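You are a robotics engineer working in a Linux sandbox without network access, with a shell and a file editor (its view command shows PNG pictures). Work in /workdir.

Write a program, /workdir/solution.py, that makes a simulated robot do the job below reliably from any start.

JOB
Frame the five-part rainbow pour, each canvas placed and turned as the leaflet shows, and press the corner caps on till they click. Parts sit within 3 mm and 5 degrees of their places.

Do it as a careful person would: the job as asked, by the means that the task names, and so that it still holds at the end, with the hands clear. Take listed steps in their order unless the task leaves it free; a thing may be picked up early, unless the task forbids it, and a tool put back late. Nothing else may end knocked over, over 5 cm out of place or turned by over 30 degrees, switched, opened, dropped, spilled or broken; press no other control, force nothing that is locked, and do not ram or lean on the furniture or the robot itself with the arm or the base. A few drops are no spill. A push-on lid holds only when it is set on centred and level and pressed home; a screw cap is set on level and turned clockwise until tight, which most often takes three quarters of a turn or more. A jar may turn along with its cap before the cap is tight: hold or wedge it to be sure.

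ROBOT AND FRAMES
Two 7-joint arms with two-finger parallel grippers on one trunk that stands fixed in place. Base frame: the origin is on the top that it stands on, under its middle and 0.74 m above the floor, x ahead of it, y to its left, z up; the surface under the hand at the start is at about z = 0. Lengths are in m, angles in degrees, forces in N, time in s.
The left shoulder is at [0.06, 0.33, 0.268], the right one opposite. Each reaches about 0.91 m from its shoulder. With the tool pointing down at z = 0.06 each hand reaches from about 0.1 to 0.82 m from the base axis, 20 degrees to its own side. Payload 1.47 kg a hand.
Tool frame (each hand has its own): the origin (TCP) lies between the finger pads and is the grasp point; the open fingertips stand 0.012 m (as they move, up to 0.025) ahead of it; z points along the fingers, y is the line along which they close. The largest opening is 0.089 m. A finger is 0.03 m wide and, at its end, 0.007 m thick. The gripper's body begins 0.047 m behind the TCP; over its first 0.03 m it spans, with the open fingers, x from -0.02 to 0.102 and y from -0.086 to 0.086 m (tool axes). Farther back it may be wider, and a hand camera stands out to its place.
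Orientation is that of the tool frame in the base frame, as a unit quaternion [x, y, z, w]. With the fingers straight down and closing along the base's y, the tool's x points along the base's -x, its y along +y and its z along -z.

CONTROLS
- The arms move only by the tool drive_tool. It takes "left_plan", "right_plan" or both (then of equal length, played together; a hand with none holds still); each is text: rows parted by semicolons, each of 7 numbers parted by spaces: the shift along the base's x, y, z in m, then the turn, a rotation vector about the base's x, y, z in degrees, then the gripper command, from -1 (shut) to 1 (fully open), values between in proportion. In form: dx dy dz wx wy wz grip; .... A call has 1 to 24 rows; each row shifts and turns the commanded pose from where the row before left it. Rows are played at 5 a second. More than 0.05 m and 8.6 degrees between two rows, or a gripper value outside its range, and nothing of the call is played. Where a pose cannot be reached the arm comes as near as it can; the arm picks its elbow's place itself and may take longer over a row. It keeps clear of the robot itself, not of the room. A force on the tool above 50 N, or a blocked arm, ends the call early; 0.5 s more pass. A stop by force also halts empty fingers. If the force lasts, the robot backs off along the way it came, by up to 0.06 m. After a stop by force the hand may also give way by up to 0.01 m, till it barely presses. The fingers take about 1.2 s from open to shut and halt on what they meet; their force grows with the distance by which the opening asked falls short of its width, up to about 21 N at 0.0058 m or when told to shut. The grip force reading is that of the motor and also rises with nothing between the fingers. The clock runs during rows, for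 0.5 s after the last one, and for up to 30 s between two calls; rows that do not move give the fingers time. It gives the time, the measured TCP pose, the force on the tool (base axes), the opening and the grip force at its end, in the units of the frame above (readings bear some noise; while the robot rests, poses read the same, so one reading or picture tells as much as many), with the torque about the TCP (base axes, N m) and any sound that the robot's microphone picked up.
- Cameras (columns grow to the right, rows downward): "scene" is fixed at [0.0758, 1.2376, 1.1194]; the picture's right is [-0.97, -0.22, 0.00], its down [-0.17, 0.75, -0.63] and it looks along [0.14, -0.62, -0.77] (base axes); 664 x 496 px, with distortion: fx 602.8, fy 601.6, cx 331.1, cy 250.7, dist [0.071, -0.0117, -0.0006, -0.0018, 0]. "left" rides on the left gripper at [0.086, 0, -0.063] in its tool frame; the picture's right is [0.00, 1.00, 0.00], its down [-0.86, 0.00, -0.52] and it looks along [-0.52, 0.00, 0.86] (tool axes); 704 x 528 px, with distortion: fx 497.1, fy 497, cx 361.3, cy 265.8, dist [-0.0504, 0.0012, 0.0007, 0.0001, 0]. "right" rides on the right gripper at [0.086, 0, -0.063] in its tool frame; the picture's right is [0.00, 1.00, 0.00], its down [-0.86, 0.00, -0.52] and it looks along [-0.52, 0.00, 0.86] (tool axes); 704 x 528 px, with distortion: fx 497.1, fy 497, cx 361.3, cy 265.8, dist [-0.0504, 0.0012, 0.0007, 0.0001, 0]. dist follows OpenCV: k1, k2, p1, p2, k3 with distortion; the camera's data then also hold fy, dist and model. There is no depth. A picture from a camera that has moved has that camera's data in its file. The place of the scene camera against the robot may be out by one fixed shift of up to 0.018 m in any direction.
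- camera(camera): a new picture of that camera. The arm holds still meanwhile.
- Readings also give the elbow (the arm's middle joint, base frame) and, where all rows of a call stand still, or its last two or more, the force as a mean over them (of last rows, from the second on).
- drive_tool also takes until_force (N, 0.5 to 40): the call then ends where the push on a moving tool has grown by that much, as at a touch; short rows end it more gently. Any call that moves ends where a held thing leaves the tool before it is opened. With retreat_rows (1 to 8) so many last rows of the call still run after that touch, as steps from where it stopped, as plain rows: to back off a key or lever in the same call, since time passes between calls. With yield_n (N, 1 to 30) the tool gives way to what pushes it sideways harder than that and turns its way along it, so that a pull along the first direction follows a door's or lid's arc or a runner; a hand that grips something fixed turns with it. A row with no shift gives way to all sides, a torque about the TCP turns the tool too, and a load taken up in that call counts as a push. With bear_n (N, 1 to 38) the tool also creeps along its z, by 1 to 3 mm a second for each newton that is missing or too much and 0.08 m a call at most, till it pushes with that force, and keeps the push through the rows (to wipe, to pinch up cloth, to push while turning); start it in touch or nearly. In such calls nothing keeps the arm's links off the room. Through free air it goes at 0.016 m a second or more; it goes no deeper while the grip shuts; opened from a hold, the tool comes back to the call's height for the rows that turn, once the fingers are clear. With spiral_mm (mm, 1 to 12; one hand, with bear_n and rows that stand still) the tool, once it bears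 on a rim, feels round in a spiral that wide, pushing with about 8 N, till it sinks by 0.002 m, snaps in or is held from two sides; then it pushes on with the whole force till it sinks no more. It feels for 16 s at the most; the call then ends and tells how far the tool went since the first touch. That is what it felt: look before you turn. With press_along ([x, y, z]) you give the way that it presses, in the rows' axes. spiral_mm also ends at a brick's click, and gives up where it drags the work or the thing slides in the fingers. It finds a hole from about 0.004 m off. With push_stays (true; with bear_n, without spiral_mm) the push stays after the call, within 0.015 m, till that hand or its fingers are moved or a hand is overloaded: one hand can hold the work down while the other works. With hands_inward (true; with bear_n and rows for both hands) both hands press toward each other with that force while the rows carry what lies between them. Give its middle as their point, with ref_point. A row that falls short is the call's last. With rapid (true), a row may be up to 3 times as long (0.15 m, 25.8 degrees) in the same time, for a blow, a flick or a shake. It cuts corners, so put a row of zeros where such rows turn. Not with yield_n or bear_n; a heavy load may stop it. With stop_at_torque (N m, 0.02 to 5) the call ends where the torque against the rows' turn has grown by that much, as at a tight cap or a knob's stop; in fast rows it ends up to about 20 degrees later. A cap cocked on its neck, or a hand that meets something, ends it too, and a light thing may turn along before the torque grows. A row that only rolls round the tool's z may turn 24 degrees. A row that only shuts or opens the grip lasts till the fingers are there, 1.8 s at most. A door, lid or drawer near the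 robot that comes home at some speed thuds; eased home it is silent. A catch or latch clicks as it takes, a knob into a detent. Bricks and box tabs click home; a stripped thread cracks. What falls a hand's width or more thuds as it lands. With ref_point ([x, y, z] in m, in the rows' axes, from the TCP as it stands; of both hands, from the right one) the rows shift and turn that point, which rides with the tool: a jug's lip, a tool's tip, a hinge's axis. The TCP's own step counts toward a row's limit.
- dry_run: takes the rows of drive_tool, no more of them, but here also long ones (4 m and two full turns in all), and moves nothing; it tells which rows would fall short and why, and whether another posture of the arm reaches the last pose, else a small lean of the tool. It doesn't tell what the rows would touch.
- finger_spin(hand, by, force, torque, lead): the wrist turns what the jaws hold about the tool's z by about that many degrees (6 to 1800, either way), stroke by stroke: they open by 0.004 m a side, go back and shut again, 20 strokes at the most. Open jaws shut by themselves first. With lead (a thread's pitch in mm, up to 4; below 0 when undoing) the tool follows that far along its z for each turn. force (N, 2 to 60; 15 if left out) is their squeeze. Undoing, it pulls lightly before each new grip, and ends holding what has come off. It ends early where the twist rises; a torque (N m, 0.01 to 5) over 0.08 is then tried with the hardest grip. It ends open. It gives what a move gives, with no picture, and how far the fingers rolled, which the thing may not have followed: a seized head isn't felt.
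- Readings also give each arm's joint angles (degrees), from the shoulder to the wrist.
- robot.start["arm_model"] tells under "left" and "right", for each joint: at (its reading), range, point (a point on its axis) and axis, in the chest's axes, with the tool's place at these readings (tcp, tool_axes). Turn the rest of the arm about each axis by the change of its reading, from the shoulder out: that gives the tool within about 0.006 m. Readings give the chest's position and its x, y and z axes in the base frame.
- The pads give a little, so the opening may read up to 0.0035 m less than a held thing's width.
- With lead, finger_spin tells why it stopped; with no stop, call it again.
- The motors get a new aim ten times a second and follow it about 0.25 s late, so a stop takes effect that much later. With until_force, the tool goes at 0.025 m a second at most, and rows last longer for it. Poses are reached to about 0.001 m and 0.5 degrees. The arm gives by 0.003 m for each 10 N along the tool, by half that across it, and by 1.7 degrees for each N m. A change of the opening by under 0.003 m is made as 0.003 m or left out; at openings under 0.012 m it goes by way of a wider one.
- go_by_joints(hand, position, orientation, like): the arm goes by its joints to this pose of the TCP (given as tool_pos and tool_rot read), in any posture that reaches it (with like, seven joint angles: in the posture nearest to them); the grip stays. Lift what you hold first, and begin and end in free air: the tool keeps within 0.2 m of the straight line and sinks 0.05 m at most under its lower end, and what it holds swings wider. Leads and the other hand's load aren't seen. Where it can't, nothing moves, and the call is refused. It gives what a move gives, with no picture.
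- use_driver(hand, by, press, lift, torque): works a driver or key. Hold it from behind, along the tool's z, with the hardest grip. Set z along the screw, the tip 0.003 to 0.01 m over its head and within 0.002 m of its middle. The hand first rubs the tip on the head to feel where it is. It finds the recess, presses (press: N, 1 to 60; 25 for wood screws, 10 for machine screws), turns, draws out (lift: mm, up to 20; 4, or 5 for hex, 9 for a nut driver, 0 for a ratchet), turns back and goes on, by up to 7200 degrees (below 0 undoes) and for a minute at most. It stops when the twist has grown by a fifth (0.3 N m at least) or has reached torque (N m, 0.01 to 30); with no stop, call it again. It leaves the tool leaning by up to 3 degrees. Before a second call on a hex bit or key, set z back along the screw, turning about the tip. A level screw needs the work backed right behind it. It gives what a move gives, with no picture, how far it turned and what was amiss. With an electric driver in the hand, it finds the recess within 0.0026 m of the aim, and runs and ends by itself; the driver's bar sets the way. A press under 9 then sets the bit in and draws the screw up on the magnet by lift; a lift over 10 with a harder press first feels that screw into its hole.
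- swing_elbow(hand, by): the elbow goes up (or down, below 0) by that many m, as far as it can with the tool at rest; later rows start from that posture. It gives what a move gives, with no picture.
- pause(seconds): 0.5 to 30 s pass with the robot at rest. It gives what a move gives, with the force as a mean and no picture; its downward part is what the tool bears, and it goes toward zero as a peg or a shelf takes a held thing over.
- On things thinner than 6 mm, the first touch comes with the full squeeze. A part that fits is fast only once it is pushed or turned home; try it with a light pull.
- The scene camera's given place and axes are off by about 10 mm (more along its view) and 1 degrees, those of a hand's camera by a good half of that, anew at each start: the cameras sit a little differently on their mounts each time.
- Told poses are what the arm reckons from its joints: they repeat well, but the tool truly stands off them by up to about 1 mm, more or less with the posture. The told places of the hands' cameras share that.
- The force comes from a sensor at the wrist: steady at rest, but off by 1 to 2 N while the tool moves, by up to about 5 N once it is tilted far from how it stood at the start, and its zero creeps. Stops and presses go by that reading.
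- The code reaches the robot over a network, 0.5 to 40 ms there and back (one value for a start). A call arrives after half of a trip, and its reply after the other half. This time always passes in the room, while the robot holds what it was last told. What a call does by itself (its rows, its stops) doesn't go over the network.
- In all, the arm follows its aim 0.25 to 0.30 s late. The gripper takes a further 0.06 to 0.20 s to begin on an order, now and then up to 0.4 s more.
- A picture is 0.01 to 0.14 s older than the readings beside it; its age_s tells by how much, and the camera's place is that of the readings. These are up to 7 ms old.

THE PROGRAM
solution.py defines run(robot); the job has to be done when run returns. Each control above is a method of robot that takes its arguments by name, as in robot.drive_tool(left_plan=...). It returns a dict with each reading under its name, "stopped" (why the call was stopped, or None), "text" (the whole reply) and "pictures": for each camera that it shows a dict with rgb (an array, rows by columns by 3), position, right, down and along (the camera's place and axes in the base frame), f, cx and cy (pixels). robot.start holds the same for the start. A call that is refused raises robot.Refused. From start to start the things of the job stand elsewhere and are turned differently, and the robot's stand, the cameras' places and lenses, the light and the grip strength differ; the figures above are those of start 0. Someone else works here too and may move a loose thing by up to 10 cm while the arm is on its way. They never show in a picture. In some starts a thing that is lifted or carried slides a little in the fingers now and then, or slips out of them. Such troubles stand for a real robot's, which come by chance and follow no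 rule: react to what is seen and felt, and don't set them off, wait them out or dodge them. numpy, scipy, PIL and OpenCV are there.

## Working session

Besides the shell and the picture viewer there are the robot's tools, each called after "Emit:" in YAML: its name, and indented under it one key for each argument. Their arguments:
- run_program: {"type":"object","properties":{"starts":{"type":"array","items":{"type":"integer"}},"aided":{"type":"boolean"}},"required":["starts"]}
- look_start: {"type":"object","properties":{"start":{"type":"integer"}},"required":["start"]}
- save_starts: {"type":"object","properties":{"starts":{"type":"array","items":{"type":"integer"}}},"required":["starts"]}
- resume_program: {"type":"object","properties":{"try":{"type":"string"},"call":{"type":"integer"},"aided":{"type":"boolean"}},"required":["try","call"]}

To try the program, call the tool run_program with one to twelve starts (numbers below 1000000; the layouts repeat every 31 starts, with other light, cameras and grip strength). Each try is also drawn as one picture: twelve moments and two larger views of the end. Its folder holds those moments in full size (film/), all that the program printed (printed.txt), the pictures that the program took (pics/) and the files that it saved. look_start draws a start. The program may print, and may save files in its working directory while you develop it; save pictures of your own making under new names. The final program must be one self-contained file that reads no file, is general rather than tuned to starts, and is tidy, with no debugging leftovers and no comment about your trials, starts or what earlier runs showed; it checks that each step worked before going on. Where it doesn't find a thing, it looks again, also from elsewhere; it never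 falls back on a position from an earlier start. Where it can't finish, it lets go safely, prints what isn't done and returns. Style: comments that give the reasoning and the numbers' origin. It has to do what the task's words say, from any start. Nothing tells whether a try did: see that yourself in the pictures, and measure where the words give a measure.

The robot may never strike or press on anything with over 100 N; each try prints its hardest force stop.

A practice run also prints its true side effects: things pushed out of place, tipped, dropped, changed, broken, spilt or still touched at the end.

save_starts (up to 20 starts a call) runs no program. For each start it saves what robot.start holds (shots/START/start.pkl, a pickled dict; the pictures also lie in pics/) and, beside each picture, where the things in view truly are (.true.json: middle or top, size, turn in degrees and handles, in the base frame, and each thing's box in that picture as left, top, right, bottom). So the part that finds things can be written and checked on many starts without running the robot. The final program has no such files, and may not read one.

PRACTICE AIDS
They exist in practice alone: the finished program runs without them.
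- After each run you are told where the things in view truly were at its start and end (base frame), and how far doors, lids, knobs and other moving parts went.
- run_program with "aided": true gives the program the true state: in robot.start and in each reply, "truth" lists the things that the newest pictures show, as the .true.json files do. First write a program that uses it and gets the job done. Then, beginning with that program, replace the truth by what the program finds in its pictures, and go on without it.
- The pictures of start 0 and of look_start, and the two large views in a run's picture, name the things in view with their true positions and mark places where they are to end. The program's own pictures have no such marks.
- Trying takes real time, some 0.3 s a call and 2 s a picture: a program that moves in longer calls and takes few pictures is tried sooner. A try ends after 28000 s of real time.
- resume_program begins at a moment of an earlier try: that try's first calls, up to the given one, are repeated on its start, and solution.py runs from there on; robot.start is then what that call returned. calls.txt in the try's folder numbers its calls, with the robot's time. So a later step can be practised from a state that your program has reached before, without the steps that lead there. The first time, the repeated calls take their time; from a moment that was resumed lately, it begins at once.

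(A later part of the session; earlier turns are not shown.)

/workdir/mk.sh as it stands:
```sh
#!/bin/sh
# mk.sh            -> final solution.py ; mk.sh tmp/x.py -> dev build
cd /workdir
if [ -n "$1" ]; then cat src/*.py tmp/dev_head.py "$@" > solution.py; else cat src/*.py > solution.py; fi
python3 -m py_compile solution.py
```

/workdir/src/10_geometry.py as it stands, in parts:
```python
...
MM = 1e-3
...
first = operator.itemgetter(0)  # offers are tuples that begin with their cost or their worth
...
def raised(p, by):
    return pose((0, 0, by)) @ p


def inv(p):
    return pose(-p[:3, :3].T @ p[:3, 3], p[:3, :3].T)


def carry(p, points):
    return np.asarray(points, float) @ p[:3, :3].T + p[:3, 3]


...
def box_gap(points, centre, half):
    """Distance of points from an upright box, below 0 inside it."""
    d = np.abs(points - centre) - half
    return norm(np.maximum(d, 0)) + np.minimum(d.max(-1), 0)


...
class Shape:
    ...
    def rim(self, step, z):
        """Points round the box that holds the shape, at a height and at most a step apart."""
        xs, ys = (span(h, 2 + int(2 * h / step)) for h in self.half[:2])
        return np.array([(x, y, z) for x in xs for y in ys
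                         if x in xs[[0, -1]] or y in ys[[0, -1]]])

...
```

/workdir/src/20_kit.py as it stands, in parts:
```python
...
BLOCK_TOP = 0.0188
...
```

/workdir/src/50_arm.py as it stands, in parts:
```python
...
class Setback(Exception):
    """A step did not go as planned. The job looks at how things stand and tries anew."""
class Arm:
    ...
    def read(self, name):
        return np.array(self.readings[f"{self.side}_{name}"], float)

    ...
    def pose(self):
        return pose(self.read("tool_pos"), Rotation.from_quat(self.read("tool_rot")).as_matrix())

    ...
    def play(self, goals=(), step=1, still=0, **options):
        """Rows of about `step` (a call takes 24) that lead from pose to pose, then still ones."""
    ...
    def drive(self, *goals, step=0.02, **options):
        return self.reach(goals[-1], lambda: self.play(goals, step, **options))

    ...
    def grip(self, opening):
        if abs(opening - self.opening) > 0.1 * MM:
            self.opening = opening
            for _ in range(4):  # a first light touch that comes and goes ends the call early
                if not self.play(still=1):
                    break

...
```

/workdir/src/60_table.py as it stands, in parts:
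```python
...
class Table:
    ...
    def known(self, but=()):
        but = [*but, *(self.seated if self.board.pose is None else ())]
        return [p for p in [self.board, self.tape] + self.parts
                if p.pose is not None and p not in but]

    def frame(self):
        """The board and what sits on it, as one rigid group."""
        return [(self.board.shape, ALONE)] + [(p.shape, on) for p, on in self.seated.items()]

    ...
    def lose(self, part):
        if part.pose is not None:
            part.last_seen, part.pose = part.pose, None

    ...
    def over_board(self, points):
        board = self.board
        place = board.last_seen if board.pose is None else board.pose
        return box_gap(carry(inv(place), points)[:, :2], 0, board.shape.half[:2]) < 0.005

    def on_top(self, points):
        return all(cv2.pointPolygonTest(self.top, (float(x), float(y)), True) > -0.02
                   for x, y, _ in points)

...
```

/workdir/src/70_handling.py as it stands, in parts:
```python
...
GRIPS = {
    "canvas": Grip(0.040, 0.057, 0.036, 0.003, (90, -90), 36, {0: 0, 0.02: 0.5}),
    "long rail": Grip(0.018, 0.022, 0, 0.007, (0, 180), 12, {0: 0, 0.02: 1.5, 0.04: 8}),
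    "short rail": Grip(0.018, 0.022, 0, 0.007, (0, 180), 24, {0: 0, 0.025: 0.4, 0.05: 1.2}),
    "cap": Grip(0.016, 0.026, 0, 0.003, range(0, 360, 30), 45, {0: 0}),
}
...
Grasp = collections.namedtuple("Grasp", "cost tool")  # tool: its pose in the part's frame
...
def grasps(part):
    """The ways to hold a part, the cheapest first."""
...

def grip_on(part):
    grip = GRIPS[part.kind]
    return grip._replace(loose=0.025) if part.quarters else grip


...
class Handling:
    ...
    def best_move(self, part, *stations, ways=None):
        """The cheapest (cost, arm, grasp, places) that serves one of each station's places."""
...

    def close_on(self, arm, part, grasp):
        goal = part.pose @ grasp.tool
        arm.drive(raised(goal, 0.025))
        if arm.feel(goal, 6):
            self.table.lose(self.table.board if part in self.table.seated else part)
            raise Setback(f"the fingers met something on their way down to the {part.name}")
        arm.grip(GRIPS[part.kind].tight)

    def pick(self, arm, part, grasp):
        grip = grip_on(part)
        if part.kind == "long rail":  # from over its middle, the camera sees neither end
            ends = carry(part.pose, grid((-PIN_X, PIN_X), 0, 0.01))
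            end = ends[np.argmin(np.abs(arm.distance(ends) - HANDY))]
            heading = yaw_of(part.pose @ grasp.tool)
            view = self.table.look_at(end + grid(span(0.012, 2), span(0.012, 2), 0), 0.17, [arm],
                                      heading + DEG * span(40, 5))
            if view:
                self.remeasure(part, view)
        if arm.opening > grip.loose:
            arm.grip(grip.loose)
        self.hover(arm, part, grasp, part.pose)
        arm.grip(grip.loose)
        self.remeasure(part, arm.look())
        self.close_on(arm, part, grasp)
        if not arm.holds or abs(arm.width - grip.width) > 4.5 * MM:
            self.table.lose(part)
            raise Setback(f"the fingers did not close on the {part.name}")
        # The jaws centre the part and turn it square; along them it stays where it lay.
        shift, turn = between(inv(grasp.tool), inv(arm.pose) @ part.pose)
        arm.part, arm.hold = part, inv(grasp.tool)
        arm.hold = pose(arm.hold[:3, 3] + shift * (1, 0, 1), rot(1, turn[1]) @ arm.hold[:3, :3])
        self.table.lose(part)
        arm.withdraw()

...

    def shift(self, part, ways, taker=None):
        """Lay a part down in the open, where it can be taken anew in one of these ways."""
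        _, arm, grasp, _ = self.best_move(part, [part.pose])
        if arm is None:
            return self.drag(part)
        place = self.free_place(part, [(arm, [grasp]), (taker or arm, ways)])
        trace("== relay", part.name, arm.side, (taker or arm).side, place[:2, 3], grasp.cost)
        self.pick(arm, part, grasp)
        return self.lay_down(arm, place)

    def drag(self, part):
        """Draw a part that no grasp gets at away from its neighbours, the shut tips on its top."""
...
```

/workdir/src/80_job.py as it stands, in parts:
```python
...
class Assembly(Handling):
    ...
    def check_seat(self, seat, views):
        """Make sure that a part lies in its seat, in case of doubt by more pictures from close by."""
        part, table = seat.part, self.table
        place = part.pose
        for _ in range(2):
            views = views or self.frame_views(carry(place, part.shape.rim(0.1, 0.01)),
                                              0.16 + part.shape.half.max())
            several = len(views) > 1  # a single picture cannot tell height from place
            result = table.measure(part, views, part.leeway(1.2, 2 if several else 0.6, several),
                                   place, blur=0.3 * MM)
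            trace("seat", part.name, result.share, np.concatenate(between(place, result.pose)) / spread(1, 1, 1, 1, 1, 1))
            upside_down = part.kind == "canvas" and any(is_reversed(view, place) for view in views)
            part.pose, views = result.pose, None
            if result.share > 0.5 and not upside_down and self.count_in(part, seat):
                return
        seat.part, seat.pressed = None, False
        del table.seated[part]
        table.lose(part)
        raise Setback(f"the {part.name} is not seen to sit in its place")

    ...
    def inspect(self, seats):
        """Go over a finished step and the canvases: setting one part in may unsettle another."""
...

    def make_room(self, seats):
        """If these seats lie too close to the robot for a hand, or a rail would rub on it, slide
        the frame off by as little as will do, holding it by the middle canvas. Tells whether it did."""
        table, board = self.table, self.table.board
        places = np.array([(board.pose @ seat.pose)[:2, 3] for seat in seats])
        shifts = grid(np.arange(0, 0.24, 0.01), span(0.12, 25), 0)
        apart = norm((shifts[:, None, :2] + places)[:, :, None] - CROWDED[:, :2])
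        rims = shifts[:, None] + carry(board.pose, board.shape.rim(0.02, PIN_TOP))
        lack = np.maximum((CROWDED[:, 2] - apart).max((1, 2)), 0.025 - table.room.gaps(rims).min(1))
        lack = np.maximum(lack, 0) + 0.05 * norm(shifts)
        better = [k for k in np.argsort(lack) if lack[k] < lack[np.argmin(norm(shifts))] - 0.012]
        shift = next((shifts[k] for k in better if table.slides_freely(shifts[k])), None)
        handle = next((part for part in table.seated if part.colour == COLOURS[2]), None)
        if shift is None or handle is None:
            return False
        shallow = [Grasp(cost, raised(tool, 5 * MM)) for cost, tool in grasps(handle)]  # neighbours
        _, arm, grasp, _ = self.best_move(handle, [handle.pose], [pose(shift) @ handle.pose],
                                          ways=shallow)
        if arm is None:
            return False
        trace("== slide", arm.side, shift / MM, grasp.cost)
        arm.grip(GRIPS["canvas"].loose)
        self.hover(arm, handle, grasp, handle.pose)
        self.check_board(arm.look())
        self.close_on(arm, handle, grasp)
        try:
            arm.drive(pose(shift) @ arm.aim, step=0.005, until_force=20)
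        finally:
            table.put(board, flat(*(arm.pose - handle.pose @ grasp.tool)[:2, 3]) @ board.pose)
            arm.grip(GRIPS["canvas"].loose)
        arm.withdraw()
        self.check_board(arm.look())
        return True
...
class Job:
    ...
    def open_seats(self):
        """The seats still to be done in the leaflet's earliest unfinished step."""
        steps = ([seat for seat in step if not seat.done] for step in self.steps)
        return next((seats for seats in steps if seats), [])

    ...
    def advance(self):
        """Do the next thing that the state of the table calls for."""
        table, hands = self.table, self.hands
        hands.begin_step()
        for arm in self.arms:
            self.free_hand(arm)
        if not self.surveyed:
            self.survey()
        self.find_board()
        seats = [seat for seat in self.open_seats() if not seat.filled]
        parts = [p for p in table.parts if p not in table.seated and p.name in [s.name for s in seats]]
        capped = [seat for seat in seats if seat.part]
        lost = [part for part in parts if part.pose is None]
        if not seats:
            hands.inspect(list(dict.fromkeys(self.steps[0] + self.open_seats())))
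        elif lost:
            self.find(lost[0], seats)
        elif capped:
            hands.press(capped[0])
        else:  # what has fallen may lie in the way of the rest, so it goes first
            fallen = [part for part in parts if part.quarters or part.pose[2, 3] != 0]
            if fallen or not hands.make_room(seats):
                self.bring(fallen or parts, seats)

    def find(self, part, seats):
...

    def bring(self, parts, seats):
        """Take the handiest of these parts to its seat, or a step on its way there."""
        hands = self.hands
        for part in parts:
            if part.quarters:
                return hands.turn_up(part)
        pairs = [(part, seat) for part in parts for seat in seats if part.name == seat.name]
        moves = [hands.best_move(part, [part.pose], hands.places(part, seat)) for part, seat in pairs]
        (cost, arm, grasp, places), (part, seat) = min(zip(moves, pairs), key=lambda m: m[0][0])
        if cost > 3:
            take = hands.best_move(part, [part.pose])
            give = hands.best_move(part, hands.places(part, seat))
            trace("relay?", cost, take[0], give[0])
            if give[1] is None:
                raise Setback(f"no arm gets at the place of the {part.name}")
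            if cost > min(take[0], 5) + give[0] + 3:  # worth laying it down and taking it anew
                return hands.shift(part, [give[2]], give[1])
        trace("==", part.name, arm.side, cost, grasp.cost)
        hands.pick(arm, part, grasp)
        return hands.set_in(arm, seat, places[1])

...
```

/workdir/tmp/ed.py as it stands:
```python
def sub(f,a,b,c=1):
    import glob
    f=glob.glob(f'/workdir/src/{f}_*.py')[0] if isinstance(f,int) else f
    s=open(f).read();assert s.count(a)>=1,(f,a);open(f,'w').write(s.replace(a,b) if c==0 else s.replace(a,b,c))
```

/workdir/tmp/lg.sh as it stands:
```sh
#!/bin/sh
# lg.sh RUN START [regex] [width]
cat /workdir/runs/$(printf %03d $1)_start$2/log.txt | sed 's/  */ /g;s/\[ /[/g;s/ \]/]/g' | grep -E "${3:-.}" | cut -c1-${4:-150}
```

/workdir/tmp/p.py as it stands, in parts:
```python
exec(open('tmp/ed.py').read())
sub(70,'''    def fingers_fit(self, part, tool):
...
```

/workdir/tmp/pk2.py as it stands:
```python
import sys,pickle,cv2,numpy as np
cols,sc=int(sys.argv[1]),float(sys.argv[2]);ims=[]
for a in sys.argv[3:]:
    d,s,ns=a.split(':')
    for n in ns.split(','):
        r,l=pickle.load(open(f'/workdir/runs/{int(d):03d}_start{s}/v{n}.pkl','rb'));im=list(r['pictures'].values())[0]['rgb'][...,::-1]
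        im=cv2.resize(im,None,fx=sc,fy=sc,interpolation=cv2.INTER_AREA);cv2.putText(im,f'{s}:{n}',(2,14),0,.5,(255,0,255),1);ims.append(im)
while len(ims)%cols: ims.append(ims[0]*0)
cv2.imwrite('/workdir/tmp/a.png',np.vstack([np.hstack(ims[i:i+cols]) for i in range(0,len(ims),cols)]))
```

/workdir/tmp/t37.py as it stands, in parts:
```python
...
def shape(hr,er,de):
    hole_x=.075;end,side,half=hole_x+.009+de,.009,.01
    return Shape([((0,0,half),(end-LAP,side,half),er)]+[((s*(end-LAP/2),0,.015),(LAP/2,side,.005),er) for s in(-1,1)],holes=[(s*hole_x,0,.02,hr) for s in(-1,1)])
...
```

```bash
cd /workdir && grep -n -B1 -A16 '^def fingertip' src/30_body.py; grep -n -A14 'def stroke' src/30_body.py; sed -n '/^class Room/,/^def over/p' src/30_body.py
```

```text
39-
40:def fingertip(opening):
41-    """How far the tips stand ahead of the TCP: the fingers swing on links 55 mm long."""
42-    return np.sqrt(0.055 ** 2 - (0.0355 - (OPEN - opening) / 2) ** 2) - 0.030
43-
44-
45-def fingers(opening):
46-    """Both fingers in the tool's frame; they thicken in two steps from the tip up."""
47-    tip = fingertip(opening)
48-    return Shape([((0, s * (opening + thick) / 2, tip - (low + high) / 2),
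49-                   (0.015, thick / 2, (high - low) / 2), 0) for s in (-1, 1)
50-                  for low, high, thick in ((0, .017, .007), (.017, .036, .013), (.036, .07, .03))])
51-
52-
53-class Chain:
54-    """Kinematics of one arm. A posture is its 7 joint angles; most methods take many at once."""
55-
56-    def __init__(self, side):
239:    def stroke(self, tool):
240-        """Posture over a pose and cost for coming down on it from there, or None."""
241-        bare = Planner(self.chain, self.room, self.other, self.opening, (), self.refused)
242-        low = bare.posture(tool, floor=-4 * MM)  # down there, the load is in a place of its own
243-        high = None if low is None else self.posture(over(tool), near=low)
244-        if high is None:
245-            return None
246-        return high, self.cost(np.array([low, high])).max()
247-
248-    def free_share(self, a, b, least):
249-        """How much of the straight run of the joints from a to b leaves the least room asked."""
250-        steps = 1 + int(np.abs(b - a).max() / (2.5 * DEG))
251-        free = (self.slacks(np.linspace(a, b, steps + 1), CARRY_HEIGHT, 0) > least).all(1)
252-        return 1 if free.all() else max(np.argmin(free) - 1, 0) / steps
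253-
class Room:
    """What the arms have to keep off.

    Walls are not looked for. The arms keep within their own room and close to whatever has been
    seen to stand on the table: within 0.15 m, and toward the leaflet's back, where a wall is to be
    expected, within the 0.07 m that a hand needs.
    """

    def __init__(self):
        self.leaflet = None  # its pose: x along its face, y to its back
        self.seen, self.margin = np.zeros(len(COMPASS)), 0.07  # in each direction of the compass

    def widen(self, places):
        self.seen = np.maximum(self.seen, (np.array(places)[:, :2] @ COMPASS.T).max(0))

    def set_leaflet(self, place):
        if place is not None:
            self.leaflet = place
            self.margin = np.where(COMPASS @ place[:2, 1] > np.cos(30 * DEG), 0.07, 0.15)
            self.widen(carry(place, grid(span(LEAFLET[0], 2), 0, 0)))

    def gaps(self, points, unknown=True):
        """Distance of points from the robot's fixed parts and from the leaflet.

        While the leaflet is unknown, it counts as standing anywhere ahead of the bases.
        """
        p = points[..., None, :]
        aside = norm(p[..., :2] - POSTS[:, :2]) - POSTS[:, 2]
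        above = np.maximum(POSTS[:, 3] - p[..., 2], p[..., 2] - POSTS[:, 4])
        gap = np.where((aside > 0) & (above > 0), np.hypot(aside, above),
                       np.maximum(aside, above)).min(-1)
        if self.leaflet is None:
            near = 0.28 - points[..., 0]
            return np.minimum(gap, np.maximum(points[..., 2] - LEAFLET[2], near)) if unknown else gap
        x, y, z = np.moveaxis(carry(inv(self.leaflet), points), -1, 0)
        face = z * np.sin(LEAFLET_LEAN) - (y + LEAFLET[1]) * np.cos(LEAFLET_LEAN)
        sides = np.stack([np.abs(x) - LEAFLET[0], np.maximum(face, z - LEAFLET[2])], -1)
        return np.minimum(gap, norm(np.maximum(sides, 0)) + np.minimum(sides.max(-1), 0))

    def beyond(self, points):
        """How far points stand out of the room that is known to be open."""
        return (points[..., :2] @ COMPASS.T - np.maximum(self.seen + self.margin, OWN_ROOM)).max(-1)


# Room between the arm and all else. go_by_joints wants about as much as ROOMY round the robot's
# own parts; rows get by with less.
ROOMY, TIGHT = 0.036, 0.012
APART = 0.03  # between the two arms, the robot's guard wants this much more
CARRY_HEIGHT = 0.056  # the tips and their load pass 10 mm over the finished frame
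RISE = 0.065


def over(tool):
```

```bash
cd /workdir && python3 - <<'E'
exec(open('tmp/ed.py').read())
sub(60,"""    def on_top(self, points):""","""    def in_frame(self, part):
        \"\"\"Whether a cap or a canvas lies right down on the board, the canvas over a block.\"\"\"
        foot = carry(part.pose, part.shape.rim(1, 0))
        return "rail" not in part.kind and np.all(self.over_board(foot) & (foot[:, 2] < BLOCK_TOP))

    def on_top(self, points):""")
sub(70,"""def grip_on(part):""","""def top_grasps(canvas):
    \"\"\"Between its neighbours in the frame, the fingers only get at the top of a canvas.\"\"\"
    return [Grasp(cost, raised(tool, 6 * MM)) for cost, tool in grasps(canvas) if cost < 8]


def grip_on(part):""")
sub(70,"""    def close_on(self, arm, part, grasp):
""","""    def close_on(self, arm, part, grasp, opening):
""")
sub(70,"""        arm.grip(GRIPS[part.kind].tight)

    def pick""","""        arm.grip(opening)

    def pick""")
sub(70,"""        self.close_on(arm, part, grasp)
        if not arm.holds""","""        if part.kind == "canvas" and self.table.in_frame(part):
            self.close_on(arm, part, grasp, 0.047)  # squeezed any more, it clamps its block
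            arm.play([raised(arm.aim, 0.011)], 0.002)
            arm.aim, part.pose = arm.pose, raised(part.pose, 0.011)
            arm.grip(grip.tight)
        else:
            self.close_on(arm, part, grasp, grip.tight)
        if not arm.holds""")
sub(70,"""    def shift(self, part, ways, taker=None):
        \"\"\"Lay a part down in the open, where it can be taken anew in one of these ways.\"\"\"
        _, arm, grasp, _ = self.best_move(part, [part.pose])
""","""    def shift(self, part, ways, taker=None):
        \"\"\"Lay a part down in the open, where it can be taken anew in one of these ways.\"\"\"
        on_block = part.kind == "canvas" and self.table.in_frame(part)
        _, arm, grasp, _ = self.best_move(part, [part.pose], ways=on_block and top_grasps(part))
""")
sub(80,"""        shallow = [Grasp(cost, raised(tool, 5 * MM)) for cost, tool in grasps(handle)]  # neighbours
""","")
sub(80,"ways=shallow)","ways=top_grasps(handle))")
sub(80,"self.close_on(arm, handle, grasp)","self.close_on(arm, handle, grasp, GRIPS[\"canvas\"].tight)")
sub(80,"""        seat.part, seat.pressed = None, False
        del table.seated[part]
        table.lose(part)
""","""        self.count_out(seat)
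        table.lose(part)
""")
sub(80,"""    def make_room(self, seats):""","""    def count_out(self, seat):
        del self.table.seated[seat.part]
        seat.part, seat.pressed, seat.checked = None, False, False

    def make_room(self, seats):""")
sub(80,"""        parts = [p for p in table.parts if p not in table.seated and p.name in [s.name for s in seats]]
        capped = [seat for seat in seats if seat.part]
        lost = [part for part in parts if part.pose is None]
        if not seats:
            hands.inspect(list(dict.fromkeys(self.steps[0] + self.open_seats())))
        elif lost:
            self.find(lost[0], seats)
        elif capped:
""","""        loose = [part for part in table.parts if part not in table.seated]
        parts = [part for part in loose if part.name in [seat.name for seat in seats]]
        capped = [seat for seat in seats if seat.part]
        lost = [part for part in loose if part.strayed or part in parts and part.pose is None]
        inside = [part for part in loose if part.pose is not None and table.in_frame(part)]
        if lost:
            self.find(lost[0], seats)
        elif inside:
            self.take_out(inside[0])
        elif not seats:
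            hands.inspect(list(dict.fromkeys(self.steps[0] + self.open_seats())))
        elif capped:
""")
sub(80,"""    def bring(self, parts, seats):""","""    def take_out(self, part):
        \"\"\"Get a fallen part out of the frame. Canvases that hem a cap in have to come out first.\"\"\"
        gaps = [(box_gap(carry(inv(seat.part.pose), part.pose[:3, 3]), 0, seat.part.shape.half), seat)
                for seat in self.steps[0] if seat.part]
        gap, seat = min(gaps, key=first, default=(1, None))
        if gap < 0.025 and self.hands.best_move(part, [part.pose])[0] > 12:
            part = seat.part
            self.hands.count_out(seat)
        self.hands.shift(part, [grasp for grasp in grasps(part) if grasp.cost == 0])

    def bring(self, parts, seats):""")
E
./mk.sh tmp/e_job.py
```

```text
(no output)
```

Emit:
resume_program:
  try: "039_start25"
  call: 418
  aided: true

```text
start 25: the program ran to its end; ended at 762 s after 63 calls; force stops 0; side effects: none; picture: runs/041_start25/film.png
truly, at the start (base frame, m): frame backboard middle [0.255, 0.2, 0.02], turned -90.0 degrees; red mini canvas middle [0.151, -0.067, 0.008], turned -152.0 degrees; yellow mini canvas middle [0.289, 0.534, 0.008], turned -91.0 degrees; green mini canvas middle [0.279, -0.188, 0.008], turned -62.0 degrees; blue mini canvas middle [0.064, 0.571, 0.008], turned 163.0 degrees; purple mini canvas middle [0.51, 0.517, 0.008], turned 162.0 degrees; long frame rail middle [0.388, 0.231, 0.01], turned -87.0 degrees; short frame rail middle [0.123, 0.456, 0.01], turned 21.0 degrees; long frame rail middle [0.437, 0.211, 0.01], turned -91.0 degrees; short frame rail middle [0.071, 0.134, 0.01], turned 136.0 degrees; corner cap middle [0.198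, -0.287, 0.008], turned 23.0 degrees; corner cap middle [0.397, -0.235, 0.008], turned 38.0 degrees; corner cap middle [0.486, -0.024, 0.008], turned -147.0 degrees; corner cap middle [0.482, 0.156, 0.008], turned 152.0 degrees; frame leaflet middle [0.646, 0.125, 0.133], turned -92.0 degrees
truly, at the end (base frame, m): frame backboard middle [0.281, 0.22, 0.02], turned -90.0 degrees; red mini canvas middle [0.28, 0.357, 0.019], turned -90.0 degrees; yellow mini canvas middle [0.281, 0.288, 0.019], turned -90.0 degrees; green mini canvas middle [0.281, 0.221, 0.019], turned -90.0 degrees; blue mini canvas middle [0.45, 0.249, 0.008], turned 90.0 degrees; purple mini canvas middle [0.281, 0.09, 0.024], turned -92.0 degrees; long frame rail middle [0.357, 0.221, 0.021], turned 90.0 degrees; short frame rail middle [0.28, 0.407, 0.021], turned 0.0 degrees; long frame rail middle [0.205, 0.221, 0.021], turned -90.0 degrees; short frame rail middle [0.282, 0.034, 0.021], turned -180.0 degrees; corner cap middle [0.198, -0.287, 0.008], turned 23.0 degrees; corner cap middle [0.34, 0.11, 0.019], turned 1.0 degrees; corner cap middle [0.486, -0.024, 0.008], turned -147.0 degrees; corner cap middle [0.355, 0.407, 0.039], turned 164.0 degrees
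Setback: no arm gets at the cap
Setback: no arm gets at the cap
Setback: no arm gets at the cap
Setback: no arm gets at the cap
Setback: no arm gets at the cap
Not done: blue canvas, purple canvas, cap, cap, cap, cap cpu 80
```

```bash
cd /workdir && sh tmp/lg.sh 41 25 . 130 | head -32; cut -c1-140 runs/041_start25/moves.txt | grep -v go_by | head -40
```

```text
resumed from /workdir/runs/039_start25/states.pkl
 v-1 advance call 0 t 616.00
 v3 match cap [337.9 106.26 0.] 0.00 [1. 1. 1.]
 v3 examined 0.72 1 [340.2 108.1 10.64] 174.80 0.78
 v3 advance call 12 t 633.30
 v3 == relay purple canvas left left [0.45 0.22] 0.00
Setback: left arm: stopped in row 5 (left hand): the held thing left the tool; the commanded pose is now the measured one
 v4 advance call 21 t 660.60
 v8 match purple canvas [284.14 94. 0.] 0.00 [1. 1. 1. 1. 1. 1.]
 v8 examined 0.85 0 [281.86 88.22 16.62] -91.97 11.38
 v8 advance call 30 t 671.20
 v8 == drag blue canvas left [17.22 30.47 0.] 0.00
 v8 advance call 36 t 688.60
 v12 match blue canvas [278.35 150.57 11.2] 0.01 [1. 1. 1. 1. 1. 1.]
 v12 examined 0.80 0 [282.41 153.32 11.24] -89.48 0.27
 v12 advance call 45 t 699.20
 v12 == relay blue canvas left left [0.45 0.25] 1.40
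 v14 hold 0.50 [1.38 0.38 0.59 -0. -0.44 0.]
 v14 slid 0.99 [0.95 -0.45 3.03 -0.02 -0.49 -0.03]
 v14 advance call 61 t 728.70
Setback: no arm gets at the cap
 v14 advance call 61 t 728.70
Setback: no arm gets at the cap
 v14 advance call 61 t 728.70
Setback: no arm gets at the cap
 v14 advance call 61 t 728.70
Setback: no arm gets at the cap
 v14 advance call 61 t 728.70
Setback: no arm gets at the cap
 v14 advance call 61 t 728.70
Setback: no arm gets at the cap
 v14 advance call 61 t 728.70
5 627.4 drive l [0.2515, 0.0907, 0.4323] w 0.0887 g 0.0 F [-0.3, 0.6, 0.1]  
13 646.0 drive l [0.3431, 0.0805, 0.104] w 0.0568 g 0.0 F [0.0, -0.2, -0.2]  
16 653.0 drive l [0.282, 0.0841, 0.0707] w 0.0568 g 0.2 F [-0.2, -0.2, -0.2]  
17 654.6 drive l [0.2824, 0.0842, 0.0457] w 0.0568 g 0.0 F [-0.3, -0.2, -0.1]  
18 655.7 drive l [0.2824, 0.0841, 0.0459] w 0.0477 g 2.1 F [-0.4, -0.3, 0.4]  
19 657.5 drive l [0.2822, 0.0845, 0.056] w 0.0481 g 1.9 F [-0.3, -0.2, -0.4]  
20 659.1 drive l [0.2825, 0.0848, 0.0567] w 0.0409 g 15.5 F [-1.0, 2.3, 1.3]  
21 660.6 drive l [0.2824, 0.0841, 0.1212] w 0.0344 g 0.1 F [-0.4, -0.2, -0.4]  stopped in row 5 (left hand): the held thing left the tool; t
23 664.9 drive l [0.2999, 0.1822, 0.4323] w 0.0887 g 0.0 F [-0.5, 0.3, -0.2]  
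31 677.8 drive l [0.2698, 0.1005, 0.1644] w 0.0 g 22.7 F [-0.3, 0.0, -0.1]  
33 683.2 drive l [0.2829, 0.1518, 0.0628] w 0.0 g 22.8 F [-0.1, -0.3, 0.0]  
34 684.7 drive l [0.2832, 0.1514, 0.0514] w 0.0 g 22.2 F [-0.2, -0.2, -0.1]  stopped in row 4 (left hand): the force on the tool changed by 
35 687.0 drive l [0.2993, 0.1813, 0.0503] w 0.0 g 22.0 F [-2.2, -4.1, 3.1]  
36 688.6 drive l [0.2997, 0.1828, 0.1142] w 0.0 g 22.3 F [0.1, -0.2, -0.3]  
38 693.1 drive l [0.1976, 0.1602, 0.4325] w 0.0887 g 0.0 F [-0.2, 0.1, 0.0]  
46 705.2 drive l [0.2693, 0.1521, 0.1643] w 0.0568 g 0.0 F [-0.2, -0.1, -0.1]  
49 710.7 drive l [0.3019, 0.1526, 0.0724] w 0.0568 g 0.1 F [-0.4, 0.0, 0.5]  
50 712.2 drive l [0.3012, 0.1523, 0.0476] w 0.0568 g 0.0 F [-0.2, -0.1, -0.1]  
51 713.2 drive l [0.3011, 0.1523, 0.0478] w 0.0477 g 2.6 F [-0.6, -0.1, 1.2]  
52 714.9 drive l [0.3009, 0.1526, 0.0581] w 0.0477 g 2.2 F [-0.1, 0.0, -0.5]  
53 716.9 drive l [0.3009, 0.1525, 0.0578] w 0.0405 g 15.4 F [-0.2, -0.1, -0.5]  
54 718.4 drive l [0.2875, 0.1534, 0.1231] w 0.0405 g 15.8 F [-0.4, -0.2, -0.4]  
58 724.2 drive l [0.4313, 0.2494, 0.0584] w 0.0405 g 15.8 F [-0.2, -0.5, -0.5]  
59 726.0 drive l [0.4316, 0.249, 0.0383] w 0.0405 g 15.9 F [-0.6, -0.3, 0.6]  stopped in row 5 (left hand): the force on the tool changed by
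60 727.2 drive l [0.4316, 0.249, 0.0383] w 0.0568 g 0.0 F [-0.2, -0.3, -0.2]  
61 728.7 drive l [0.4443, 0.2493, 0.1038] w 0.0568 g 0.0 F [-0.1, -0.3, -0.3]  
```

```bash
cd /workdir && python3 - <<'E'
exec(open('tmp/ed.py').read())
sub(70,"""            arm.play([raised(arm.aim, 0.011)], 0.002)
            arm.aim, part.pose = arm.pose, raised(part.pose, 0.011)
""","""            arm.drive(raised(arm.aim, 0.02), step=0.003)
            part.pose = raised(part.pose, 0.02)
""")
sub(70,"""        if arm is None:
            return self.drag(part)
""","""        if arm is None and on_block:
            raise Setback(f"no arm gets the {part.name} off its block")
        if arm is None:
            return self.drag(part)
""")
s=open('src/80_job.py').read()
a=s.index("    def take_out(self, part):");b=s.index("    def bring(self")
s=s[:a]+'''    def take_out(self, part):
        """Get a fallen part out of the frame. Canvases that hem a cap in have to come out first."""
        hands = self.hands
        if part.kind == "cap" and hands.best_move(part, [part.pose])[0] > 12:
            gaps = [(box_gap(carry(inv(p.pose), part.pose[:3, 3]), 0, p.shape.half), p)
                    for p in self.table.known() if p.kind == "canvas"]
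            _, part = min(gaps + [(0.025, part)], key=first)
        for seat in self.steps[0]:
            if seat.part is part:
                hands.count_out(seat)
        hands.shift(part, [grasp for grasp in grasps(part) if grasp.cost == 0])

'''+s[b:]
open('src/80_job.py','w').write(s)
E
./mk.sh tmp/e_job.py
```

```text
(no output)
```

Emit:
resume_program:
  try: "039_start25"
  call: 418
  aided: true

```text
start 25: the program ran to its end; ended at 792 s after 127 calls; force stops 0; side effects: none; picture: runs/042_start25/film.png
truly, at the start (base frame, m): frame backboard middle [0.255, 0.2, 0.02], turned -90.0 degrees; red mini canvas middle [0.151, -0.067, 0.008], turned -152.0 degrees; yellow mini canvas middle [0.289, 0.534, 0.008], turned -91.0 degrees; green mini canvas middle [0.279, -0.188, 0.008], turned -62.0 degrees; blue mini canvas middle [0.064, 0.571, 0.008], turned 163.0 degrees; purple mini canvas middle [0.51, 0.517, 0.008], turned 162.0 degrees; long frame rail middle [0.388, 0.231, 0.01], turned -87.0 degrees; short frame rail middle [0.123, 0.456, 0.01], turned 21.0 degrees; long frame rail middle [0.437, 0.211, 0.01], turned -91.0 degrees; short frame rail middle [0.071, 0.134, 0.01], turned 136.0 degrees; corner cap middle [0.198, -0.287, 0.008], turned 23.0 degrees; corner cap middle [0.397, -0.235, 0.008], turned 38.0 degrees; corner cap middle [0.486, -0.024, 0.008], turned -147.0 degrees; corner cap middle [0.482, 0.156, 0.008], turned 152.0 degrees; frame leaflet middle [0.646, 0.125, 0.133], turned -92.0 degrees
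truly, at the end (base frame, m): frame backboard middle [0.281, 0.22, 0.02], turned -90.0 degrees; red mini canvas middle [0.28, 0.356, 0.019], turned -89.0 degrees; yellow mini canvas middle [0.281, 0.288, 0.019], turned -89.0 degrees; green mini canvas middle [0.282, 0.22, 0.019], turned -90.0 degrees; blue mini canvas middle [0.282, 0.152, 0.019], turned -90.0 degrees; purple mini canvas middle [0.282, 0.084, 0.019], turned -90.0 degrees; long frame rail middle [0.357, 0.221, 0.021], turned 90.0 degrees; short frame rail middle [0.28, 0.407, 0.021], turned 1.0 degrees; long frame rail middle [0.206, 0.22, 0.021], turned -90.0 degrees; short frame rail middle [0.282, 0.034, 0.021], turned -180.0 degrees; corner cap middle [0.205, 0.406, 0.039], turned 5.0 degrees; corner cap middle [0.358, 0.035, 0.039], turned 45.0 degrees; corner cap middle [0.208, 0.034, 0.039], turned 71.0 degrees; corner cap middle [0.355, 0.407, 0.039], turned 164.0 degrees
resumed from /workdir/runs/041_start25/states.pkl
The frame is finished. cpu 14
```

```bash
cd /workdir && sh tmp/lg.sh 42 25 'Setb|==|exam|slid|Error' 130 | uniq -c | head -42
```

```text
      1  v0 == cap right 0.02 0.00
      1  v5 == cap left 0.21 0.00
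      1  v10 == cap left 2.80 0.90
```

```bash
cd /workdir && sh tmp/lg.sh 42 25 . 130 | head -8; cut -c1-140 runs/042_start25/moves.txt | head -12; sed -n '416,422p' runs/039_start25/calls.txt | cut -c1-150
```

```text
resumed from /workdir/runs/041_start25/states.pkl
 v-1 advance call 0 t 615.60
 v0 hold 1.00 [-0.3 -0.15 -0.13 0. -0. -0.]
 v0 == cap right 0.02 0.00
 v2 hold 0.93 [0.16 -0.17 -0.18 0. -0.01 0.]
 v2 board 0.75 [-0.09 0.7 0.65 -0.23]
 v2 alone 0.70 [-0.26 1.03 0.05 0.03] [281.31 221.38 0.7] -89.67
 v2 pin 0.61 [-0.87 0.02 0.] [357.8 35.05 31.2]
1 617.5 go_by r [0.402, -0.0327, 0.1163] w 0.016 g 28.3 F [0.4, 0.6, -0.3]  
2 618.4 go_by r [0.4324, -0.1048, 0.109] w 0.016 g 28.1 F [0.5, 0.0, 0.1]  
3 619.6 go_by r [0.4495, -0.2499, 0.093] w 0.016 g 28.3 F [0.3, 0.3, -0.6]  
5 621.6 drive r [0.4499, -0.2494, 0.0485] w 0.016 g 27.8 F [0.4, 0.3, 0.0]  
6 623.5 drive r [0.4499, -0.2501, 0.0278] w 0.016 g 27.5 F [0.7, 0.3, 0.4]  stopped in row 5 (right hand): the force on the tool changed by 
7 624.7 drive r [0.4499, -0.2501, 0.0278] w 0.0256 g 0.1 F [0.7, 0.2, 0.0]  
8 626.2 drive r [0.4495, -0.2498, 0.0929] w 0.0256 g 0.1 F [0.6, 0.2, -0.2]  
9 630.5 go_by r [0.4506, -0.2493, 0.0937] w 0.0256 g 0.0 F [0.5, 0.0, -0.2]  
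11 631.7 drive r [0.4499, -0.2497, 0.0532] w 0.0256 g 0.1 F [0.4, 0.1, -0.2]  
12 633.2 drive r [0.4502, -0.2493, 0.0279] w 0.0256 g 0.1 F [0.6, 0.1, 0.0]  
13 634.4 drive r [0.4503, -0.2493, 0.028] w 0.016 g 27.9 F [0.6, 0.1, 0.4]  
14 636.1 drive r [0.4505, -0.2496, 0.0943] w 0.016 g 28.5 F [0.0, 0.3, -0.3]  
416 612.3 s drive_tool
417 614.3 s go_by_joints
418 616.0 s go_by_joints
419 620.4 s go_by_joints
420 621.5 s go_by_joints
421 622.6 s go_by_joints
422 624.7 s go_by_joints
```

Emit:
resume_program:
  try: "039_start25"
  call: 418
  aided: true

```text
start 25: the program ran to its end; ended at 870 s after 176 calls; force stops 0; side effects: none; picture: runs/043_start25/film.png
truly, at the start (base frame, m): frame backboard middle [0.255, 0.2, 0.02], turned -90.0 degrees; red mini canvas middle [0.151, -0.067, 0.008], turned -152.0 degrees; yellow mini canvas middle [0.289, 0.534, 0.008], turned -91.0 degrees; green mini canvas middle [0.279, -0.188, 0.008], turned -62.0 degrees; blue mini canvas middle [0.064, 0.571, 0.008], turned 163.0 degrees; purple mini canvas middle [0.51, 0.517, 0.008], turned 162.0 degrees; long frame rail middle [0.388, 0.231, 0.01], turned -87.0 degrees; short frame rail middle [0.123, 0.456, 0.01], turned 21.0 degrees; long frame rail middle [0.437, 0.211, 0.01], turned -91.0 degrees; short frame rail middle [0.071, 0.134, 0.01], turned 136.0 degrees; corner cap middle [0.198, -0.287, 0.008], turned 23.0 degrees; corner cap middle [0.397, -0.235, 0.008], turned 38.0 degrees; corner cap middle [0.486, -0.024, 0.008], turned -147.0 degrees; corner cap middle [0.482, 0.156, 0.008], turned 152.0 degrees; frame leaflet middle [0.646, 0.125, 0.133], turned -92.0 degrees
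truly, at the end (base frame, m): frame backboard middle [0.281, 0.22, 0.02], turned -90.0 degrees; red mini canvas middle [0.28, 0.356, 0.019], turned -89.0 degrees; yellow mini canvas middle [0.281, 0.288, 0.019], turned -89.0 degrees; green mini canvas middle [0.282, 0.22, 0.019], turned -90.0 degrees; blue mini canvas middle [0.282, 0.152, 0.019], turned -90.0 degrees; purple mini canvas middle [0.282, 0.085, 0.019], turned -90.0 degrees; long frame rail middle [0.357, 0.221, 0.021], turned 90.0 degrees; short frame rail middle [0.28, 0.407, 0.021], turned 1.0 degrees; long frame rail middle [0.206, 0.22, 0.021], turned -90.0 degrees; short frame rail middle [0.283, 0.034, 0.021], turned -180.0 degrees; corner cap middle [0.205, 0.406, 0.039], turned -170.0 degrees; corner cap middle [0.358, 0.035, 0.039], turned 46.0 degrees; corner cap middle [0.208, 0.034, 0.039], turned 167.0 degrees; corner cap middle [0.355, 0.407, 0.039], turned 164.0 degrees
resumed from /workdir/runs/042_start25/states.pkl
Setback: left arm: stopped (left hand): the held thing left the tool; the commanded pose is now the measured o
The frame is finished. cpu 28
```

```bash
cd /workdir && sh tmp/lg.sh 43 25 'Setb|==|exam|slid|Error' 130 | uniq -c | head -42
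```

```text
      1  v0 == cap right 0.02 0.00
      1  v5 == cap left 0.21 0.00
      1  v7 slid 0.86 [0.83 -0.25 -1.04 0. -1.26 0.]
      1  v10 == cap left 2.60 0.90
      1 Setback: left arm: stopped (left hand): the held thing left the tool; the commanded pose is now the measured one
      1  v15 examined 0.74 1 [402.9 288.86 -0.96] 106.62 1.32
      1  v15 == turn cap 1 left [0.45 0.25]
      1  v17 slid 0.55 [-2.14 -0.01 2.77 0. -1.24 -0.]
      1  v21 examined 0.80 0 [460.89 258.71 0.13] 113.44 0.62
      1  v21 == cap left 2.43 0.90
      1  v23 slid 0.86 [0.74 -0.3 -1.03 0. -0.51 -0.]
```

```bash
cd /workdir && grep -n '633\.\|632\.' runs/041_start25/calls.txt | head -5
```

```text
429:429 633.3 s go_by_joints
430:430 633.3 s camera
```

Emit:
resume_program:
  try: "041_start25"
  call: 430
  aided: true

```text
start 25: the program ran to its end; ended at 4404 s after 2179 calls; force stops 0; side effects: fr cap on the floor; picture: runs/044_start25/film.png
truly, at the start (base frame, m): frame backboard middle [0.255, 0.2, 0.02], turned -90.0 degrees; red mini canvas middle [0.151, -0.067, 0.008], turned -152.0 degrees; yellow mini canvas middle [0.289, 0.534, 0.008], turned -91.0 degrees; green mini canvas middle [0.279, -0.188, 0.008], turned -62.0 degrees; blue mini canvas middle [0.064, 0.571, 0.008], turned 163.0 degrees; purple mini canvas middle [0.51, 0.517, 0.008], turned 162.0 degrees; long frame rail middle [0.388, 0.231, 0.01], turned -87.0 degrees; short frame rail middle [0.123, 0.456, 0.01], turned 21.0 degrees; long frame rail middle [0.437, 0.211, 0.01], turned -91.0 degrees; short frame rail middle [0.071, 0.134, 0.01], turned 136.0 degrees; corner cap middle [0.198, -0.287, 0.008], turned 23.0 degrees; corner cap middle [0.397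, -0.235, 0.008], turned 38.0 degrees; corner cap middle [0.486, -0.024, 0.008], turned -147.0 degrees; corner cap middle [0.482, 0.156, 0.008], turned 152.0 degrees; frame leaflet middle [0.646, 0.125, 0.133], turned -92.0 degrees
truly, at the end (base frame, m): frame backboard middle [0.281, 0.22, 0.02], turned -90.0 degrees; red mini canvas middle [0.28, 0.356, 0.019], turned -90.0 degrees; yellow mini canvas middle [0.281, 0.288, 0.019], turned -90.0 degrees; green mini canvas middle [0.282, 0.22, 0.019], turned -90.0 degrees; blue mini canvas middle [0.45, 0.35, 0.008], turned 90.0 degrees; purple mini canvas middle [0.45, 0.224, 0.008], turned 90.0 degrees; long frame rail middle [0.357, 0.221, 0.021], turned 90.0 degrees; short frame rail middle [0.28, 0.407, 0.021], turned 1.0 degrees; long frame rail middle [0.206, 0.22, 0.021], turned -90.0 degrees; short frame rail middle [0.282, 0.034, 0.021], turned -179.0 degrees; corner cap middle [0.198, -0.287, 0.008], turned 23.0 degrees; corner cap middle [0.082, -0.576, -0.732], turned 13.0 degrees; corner cap middle [0.486, -0.024, 0.008], turned -147.0 degrees; corner cap middle [0.355, 0.407, 0.039], turned 164.0 degrees
Setback: a cap is not to be found
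Setback: a cap is not to be found
Setback: a cap is not to be found
Setback: a cap is not to be found
Setback: a cap is not to be found
Not done: blue canvas, purple canvas, cap, cap, cap, cap cpu 687
```

```bash
cd /workdir && sh tmp/lg.sh 44 25 'Setb|==|exam|slid|Error' 130 | uniq -c | head -42
```

```text
      1  v-1 == relay purple canvas left left [0.45 0.22] 0.00
      1  v1 slid 0.88 [0.06 -0.55 3.81 0.01 0.85 -0.02]
      1  v1 == relay blue canvas left left [0.45 0.35] 0.00
      1  v3 slid 0.99 [0.16 -0.51 3.43 0.01 -0.52 -0.01]
      1  v3 == relay cap left left [0.42 0.12] 19
      1 Setback: the cap is no longer where it was
     18 Setback: a cap is not to be found
```

```bash
cd /workdir; python3 tmp/pk2.py 3 0.6 44:25:0,1,2,3,4,5; python3 - <<'E'
import pickle
for n in range(8):
    r,l=pickle.load(open(f'/workdir/runs/044_start25/v{n}.pkl','rb'))
    print(n,l['call'],l['clock'],[(t['centre'],t['tilt']) for t in r['truth'] if 'cap' in t['name']])
E
cut -c1-120 runs/044_start25/moves.txt | sed -n '1,36p'
```

```text
0 4 645.1 [([0.198, -0.287, 0.008], 0), ([0.082, -0.576, -0.732], 0), ([0.486, -0.024, 0.008], 0), ([0.355, 0.407, 0.039], 0)]
1 13 658.5 [([0.198, -0.287, 0.008], 0), ([0.082, -0.576, -0.732], 0), ([0.486, -0.024, 0.008], 0), ([0.355, 0.407, 0.039], 0)]
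2 19 672.1 [([0.198, -0.287, 0.008], 0), ([0.082, -0.576, -0.732], 0), ([0.486, -0.024, 0.008], 0), ([0.355, 0.407, 0.039], 0)]
3 28 685.1 [([0.198, -0.287, 0.008], 0), ([0.082, -0.576, -0.732], 0), ([0.486, -0.024, 0.008], 0), ([0.355, 0.407, 0.039], 0)]
4 35 698.2 [([0.198, -0.287, 0.008], 0), ([0.082, -0.576, -0.732], 0), ([0.486, -0.024, 0.008], 0), ([0.355, 0.407, 0.039], 0)]
5 38 703.0 [([0.198, -0.287, 0.008], 0), ([0.082, -0.576, -0.732], 0), ([0.486, -0.024, 0.008], 0), ([0.355, 0.407, 0.039], 0)]
6 42 709.6 [([0.198, -0.287, 0.008], 0), ([0.486, -0.024, 0.008], 0), ([0.355, 0.407, 0.039], 0)]
7 44 712.7 [([0.198, -0.287, 0.008], 0), ([0.486, -0.024, 0.008], 0), ([0.355, 0.407, 0.039], 0)]
1 633.8 drive r [0.0824, -0.5763, 0.1702] w 0.0256 g 0.0 F [0.7, 0.4, 0.0] thud 
2 639.1 drive l [0.3436, 0.0805, 0.1044] w 0.0568 g 0.1 F [-0.1, -0.2, -0.2] thud 
3 645.1 go_by l [0.2827, 0.0836, 0.1083] w 0.0568 g 0.0 F [-0.2, -0.1, -0.2]  
5 646.3 drive l [0.2829, 0.0839, 0.0698] w 0.0568 g 0.0 F [-0.1, 0.2, -0.4]  
6 648.0 drive l [0.2826, 0.0838, 0.0453] w 0.0568 g 0.0 F [-0.3, -0.1, 0.0]  
7 649.0 drive l [0.2825, 0.0839, 0.046] w 0.0481 g 2.9 F [-0.4, 0.9, 2.4]  
8 650.9 drive l [0.282, 0.084, 0.0655] w 0.0477 g 2.2 F [-0.3, 0.0, -0.4]  
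9 652.1 drive l [0.2821, 0.084, 0.0652] w 0.0409 g 15.4 F [-0.3, -0.2, -0.4]  
10 654.1 drive l [0.2828, 0.0843, 0.1306] w 0.0409 g 15.3 F [-0.1, -0.3, -0.5]  
11 656.3 go_by l [0.3751, 0.1372, 0.1172] w 0.0409 g 15.3 F [-0.4, -0.3, -0.5]  
12 658.5 go_by l [0.4509, 0.2254, 0.0981] w 0.0409 g 15.1 F [-0.4, -0.3, -0.3]  
14 659.9 drive l [0.4505, 0.2244, 0.0574] w 0.0409 g 16.1 F [-0.3, -0.3, -0.3]  
15 661.7 drive l [0.4503, 0.2241, 0.0373] w 0.0409 g 14.8 F [-0.2, -0.2, 0.4]  stopped in row 5 (left hand): the force o
16 662.9 drive l [0.4502, 0.2241, 0.0372] w 0.0572 g 0.1 F [-0.4, -0.1, 0.0]  
17 664.4 drive l [0.4513, 0.2244, 0.1021] w 0.0572 g 0.0 F [-0.2, -0.2, -0.4]  
18 672.1 go_by l [0.283, 0.1512, 0.1086] w 0.0572 g 0.2 F [-0.2, -0.1, -0.1]  
20 673.2 drive l [0.2824, 0.1519, 0.0695] w 0.0572 g 0.1 F [-0.3, -0.3, -0.2]  
21 674.9 drive l [0.2831, 0.1515, 0.0452] w 0.0572 g 0.1 F [-0.2, 0.0, -0.1]  
22 676.1 drive l [0.2831, 0.1518, 0.0455] w 0.0481 g 2.1 F [-0.2, 1.5, 1.3]  
23 678.0 drive l [0.2825, 0.1511, 0.0649] w 0.0481 g 2.3 F [-0.2, -0.1, -0.4]  
24 679.2 drive l [0.2825, 0.1511, 0.0646] w 0.0409 g 15.9 F [-0.2, 0.0, -0.4]  
25 680.7 drive l [0.2837, 0.1518, 0.1304] w 0.0409 g 15.7 F [-0.1, 0.0, -0.6]  
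26 683.0 go_by l [0.3831, 0.2268, 0.1215] w 0.0409 g 15.6 F [-0.4, -0.2, -0.4]  
27 685.1 go_by l [0.4499, 0.3499, 0.0978] w 0.0409 g 15.6 F [-0.3, -0.2, -0.3]  
29 686.4 drive l [0.4494, 0.3498, 0.0556] w 0.0409 g 15.8 F [0.1, -0.1, -0.4]  
30 688.3 drive l [0.4501, 0.3497, 0.0362] w 0.0409 g 15.4 F [-0.5, -0.1, 0.4]  stopped in row 5 (left hand): the force o
31 689.4 drive l [0.4501, 0.3497, 0.0362] w 0.0568 g 0.0 F [-0.3, -0.1, 0.0]  
32 691.0 drive l [0.4493, 0.3498, 0.101] w 0.0568 g 0.0 F [-0.2, -0.2, -0.1]  
33 695.9 drive l [0.4494, 0.3498, 0.1012] w 0.0249 g 0.0 F [-0.2, -0.2, -0.2]  
34 698.2 go_by l [0.331, 0.1103, 0.1116] w 0.0249 g 0.1 F [-0.1, 0.0, -0.2]  
36 700.5 go_by l [0.2378, 0.1209, 0.4321] w 0.0249 g 0.2 F [-0.4, -0.2, 0.1]  
37 703.0 drive l [0.2372, 0.1204, 0.4319] w 0.0887 g 0.0 F [-0.3, 0.1, 0.0]  
39 705.0 go_by r [0.1415, -0.5376, 0.2142] w 0.0256 g 0.1 F [0.4, 0.5, -0.3]  
40 707.9 go_by r [0.1177, -0.1901, 0.4318] w 0.0256 g 0.0 F [0.3, 0.1, -0.1]  
41 709.6 drive r [0.1176, -0.1899, 0.4319] w 0.0883 g 0.0 F [0.8, 0.5, -0.5]  
43 712.7 go_by r [0.5044, -0.3005, 0.4313] w 0.0883 g 0.0 F [-0.1, 0.5, 0.3]  
```

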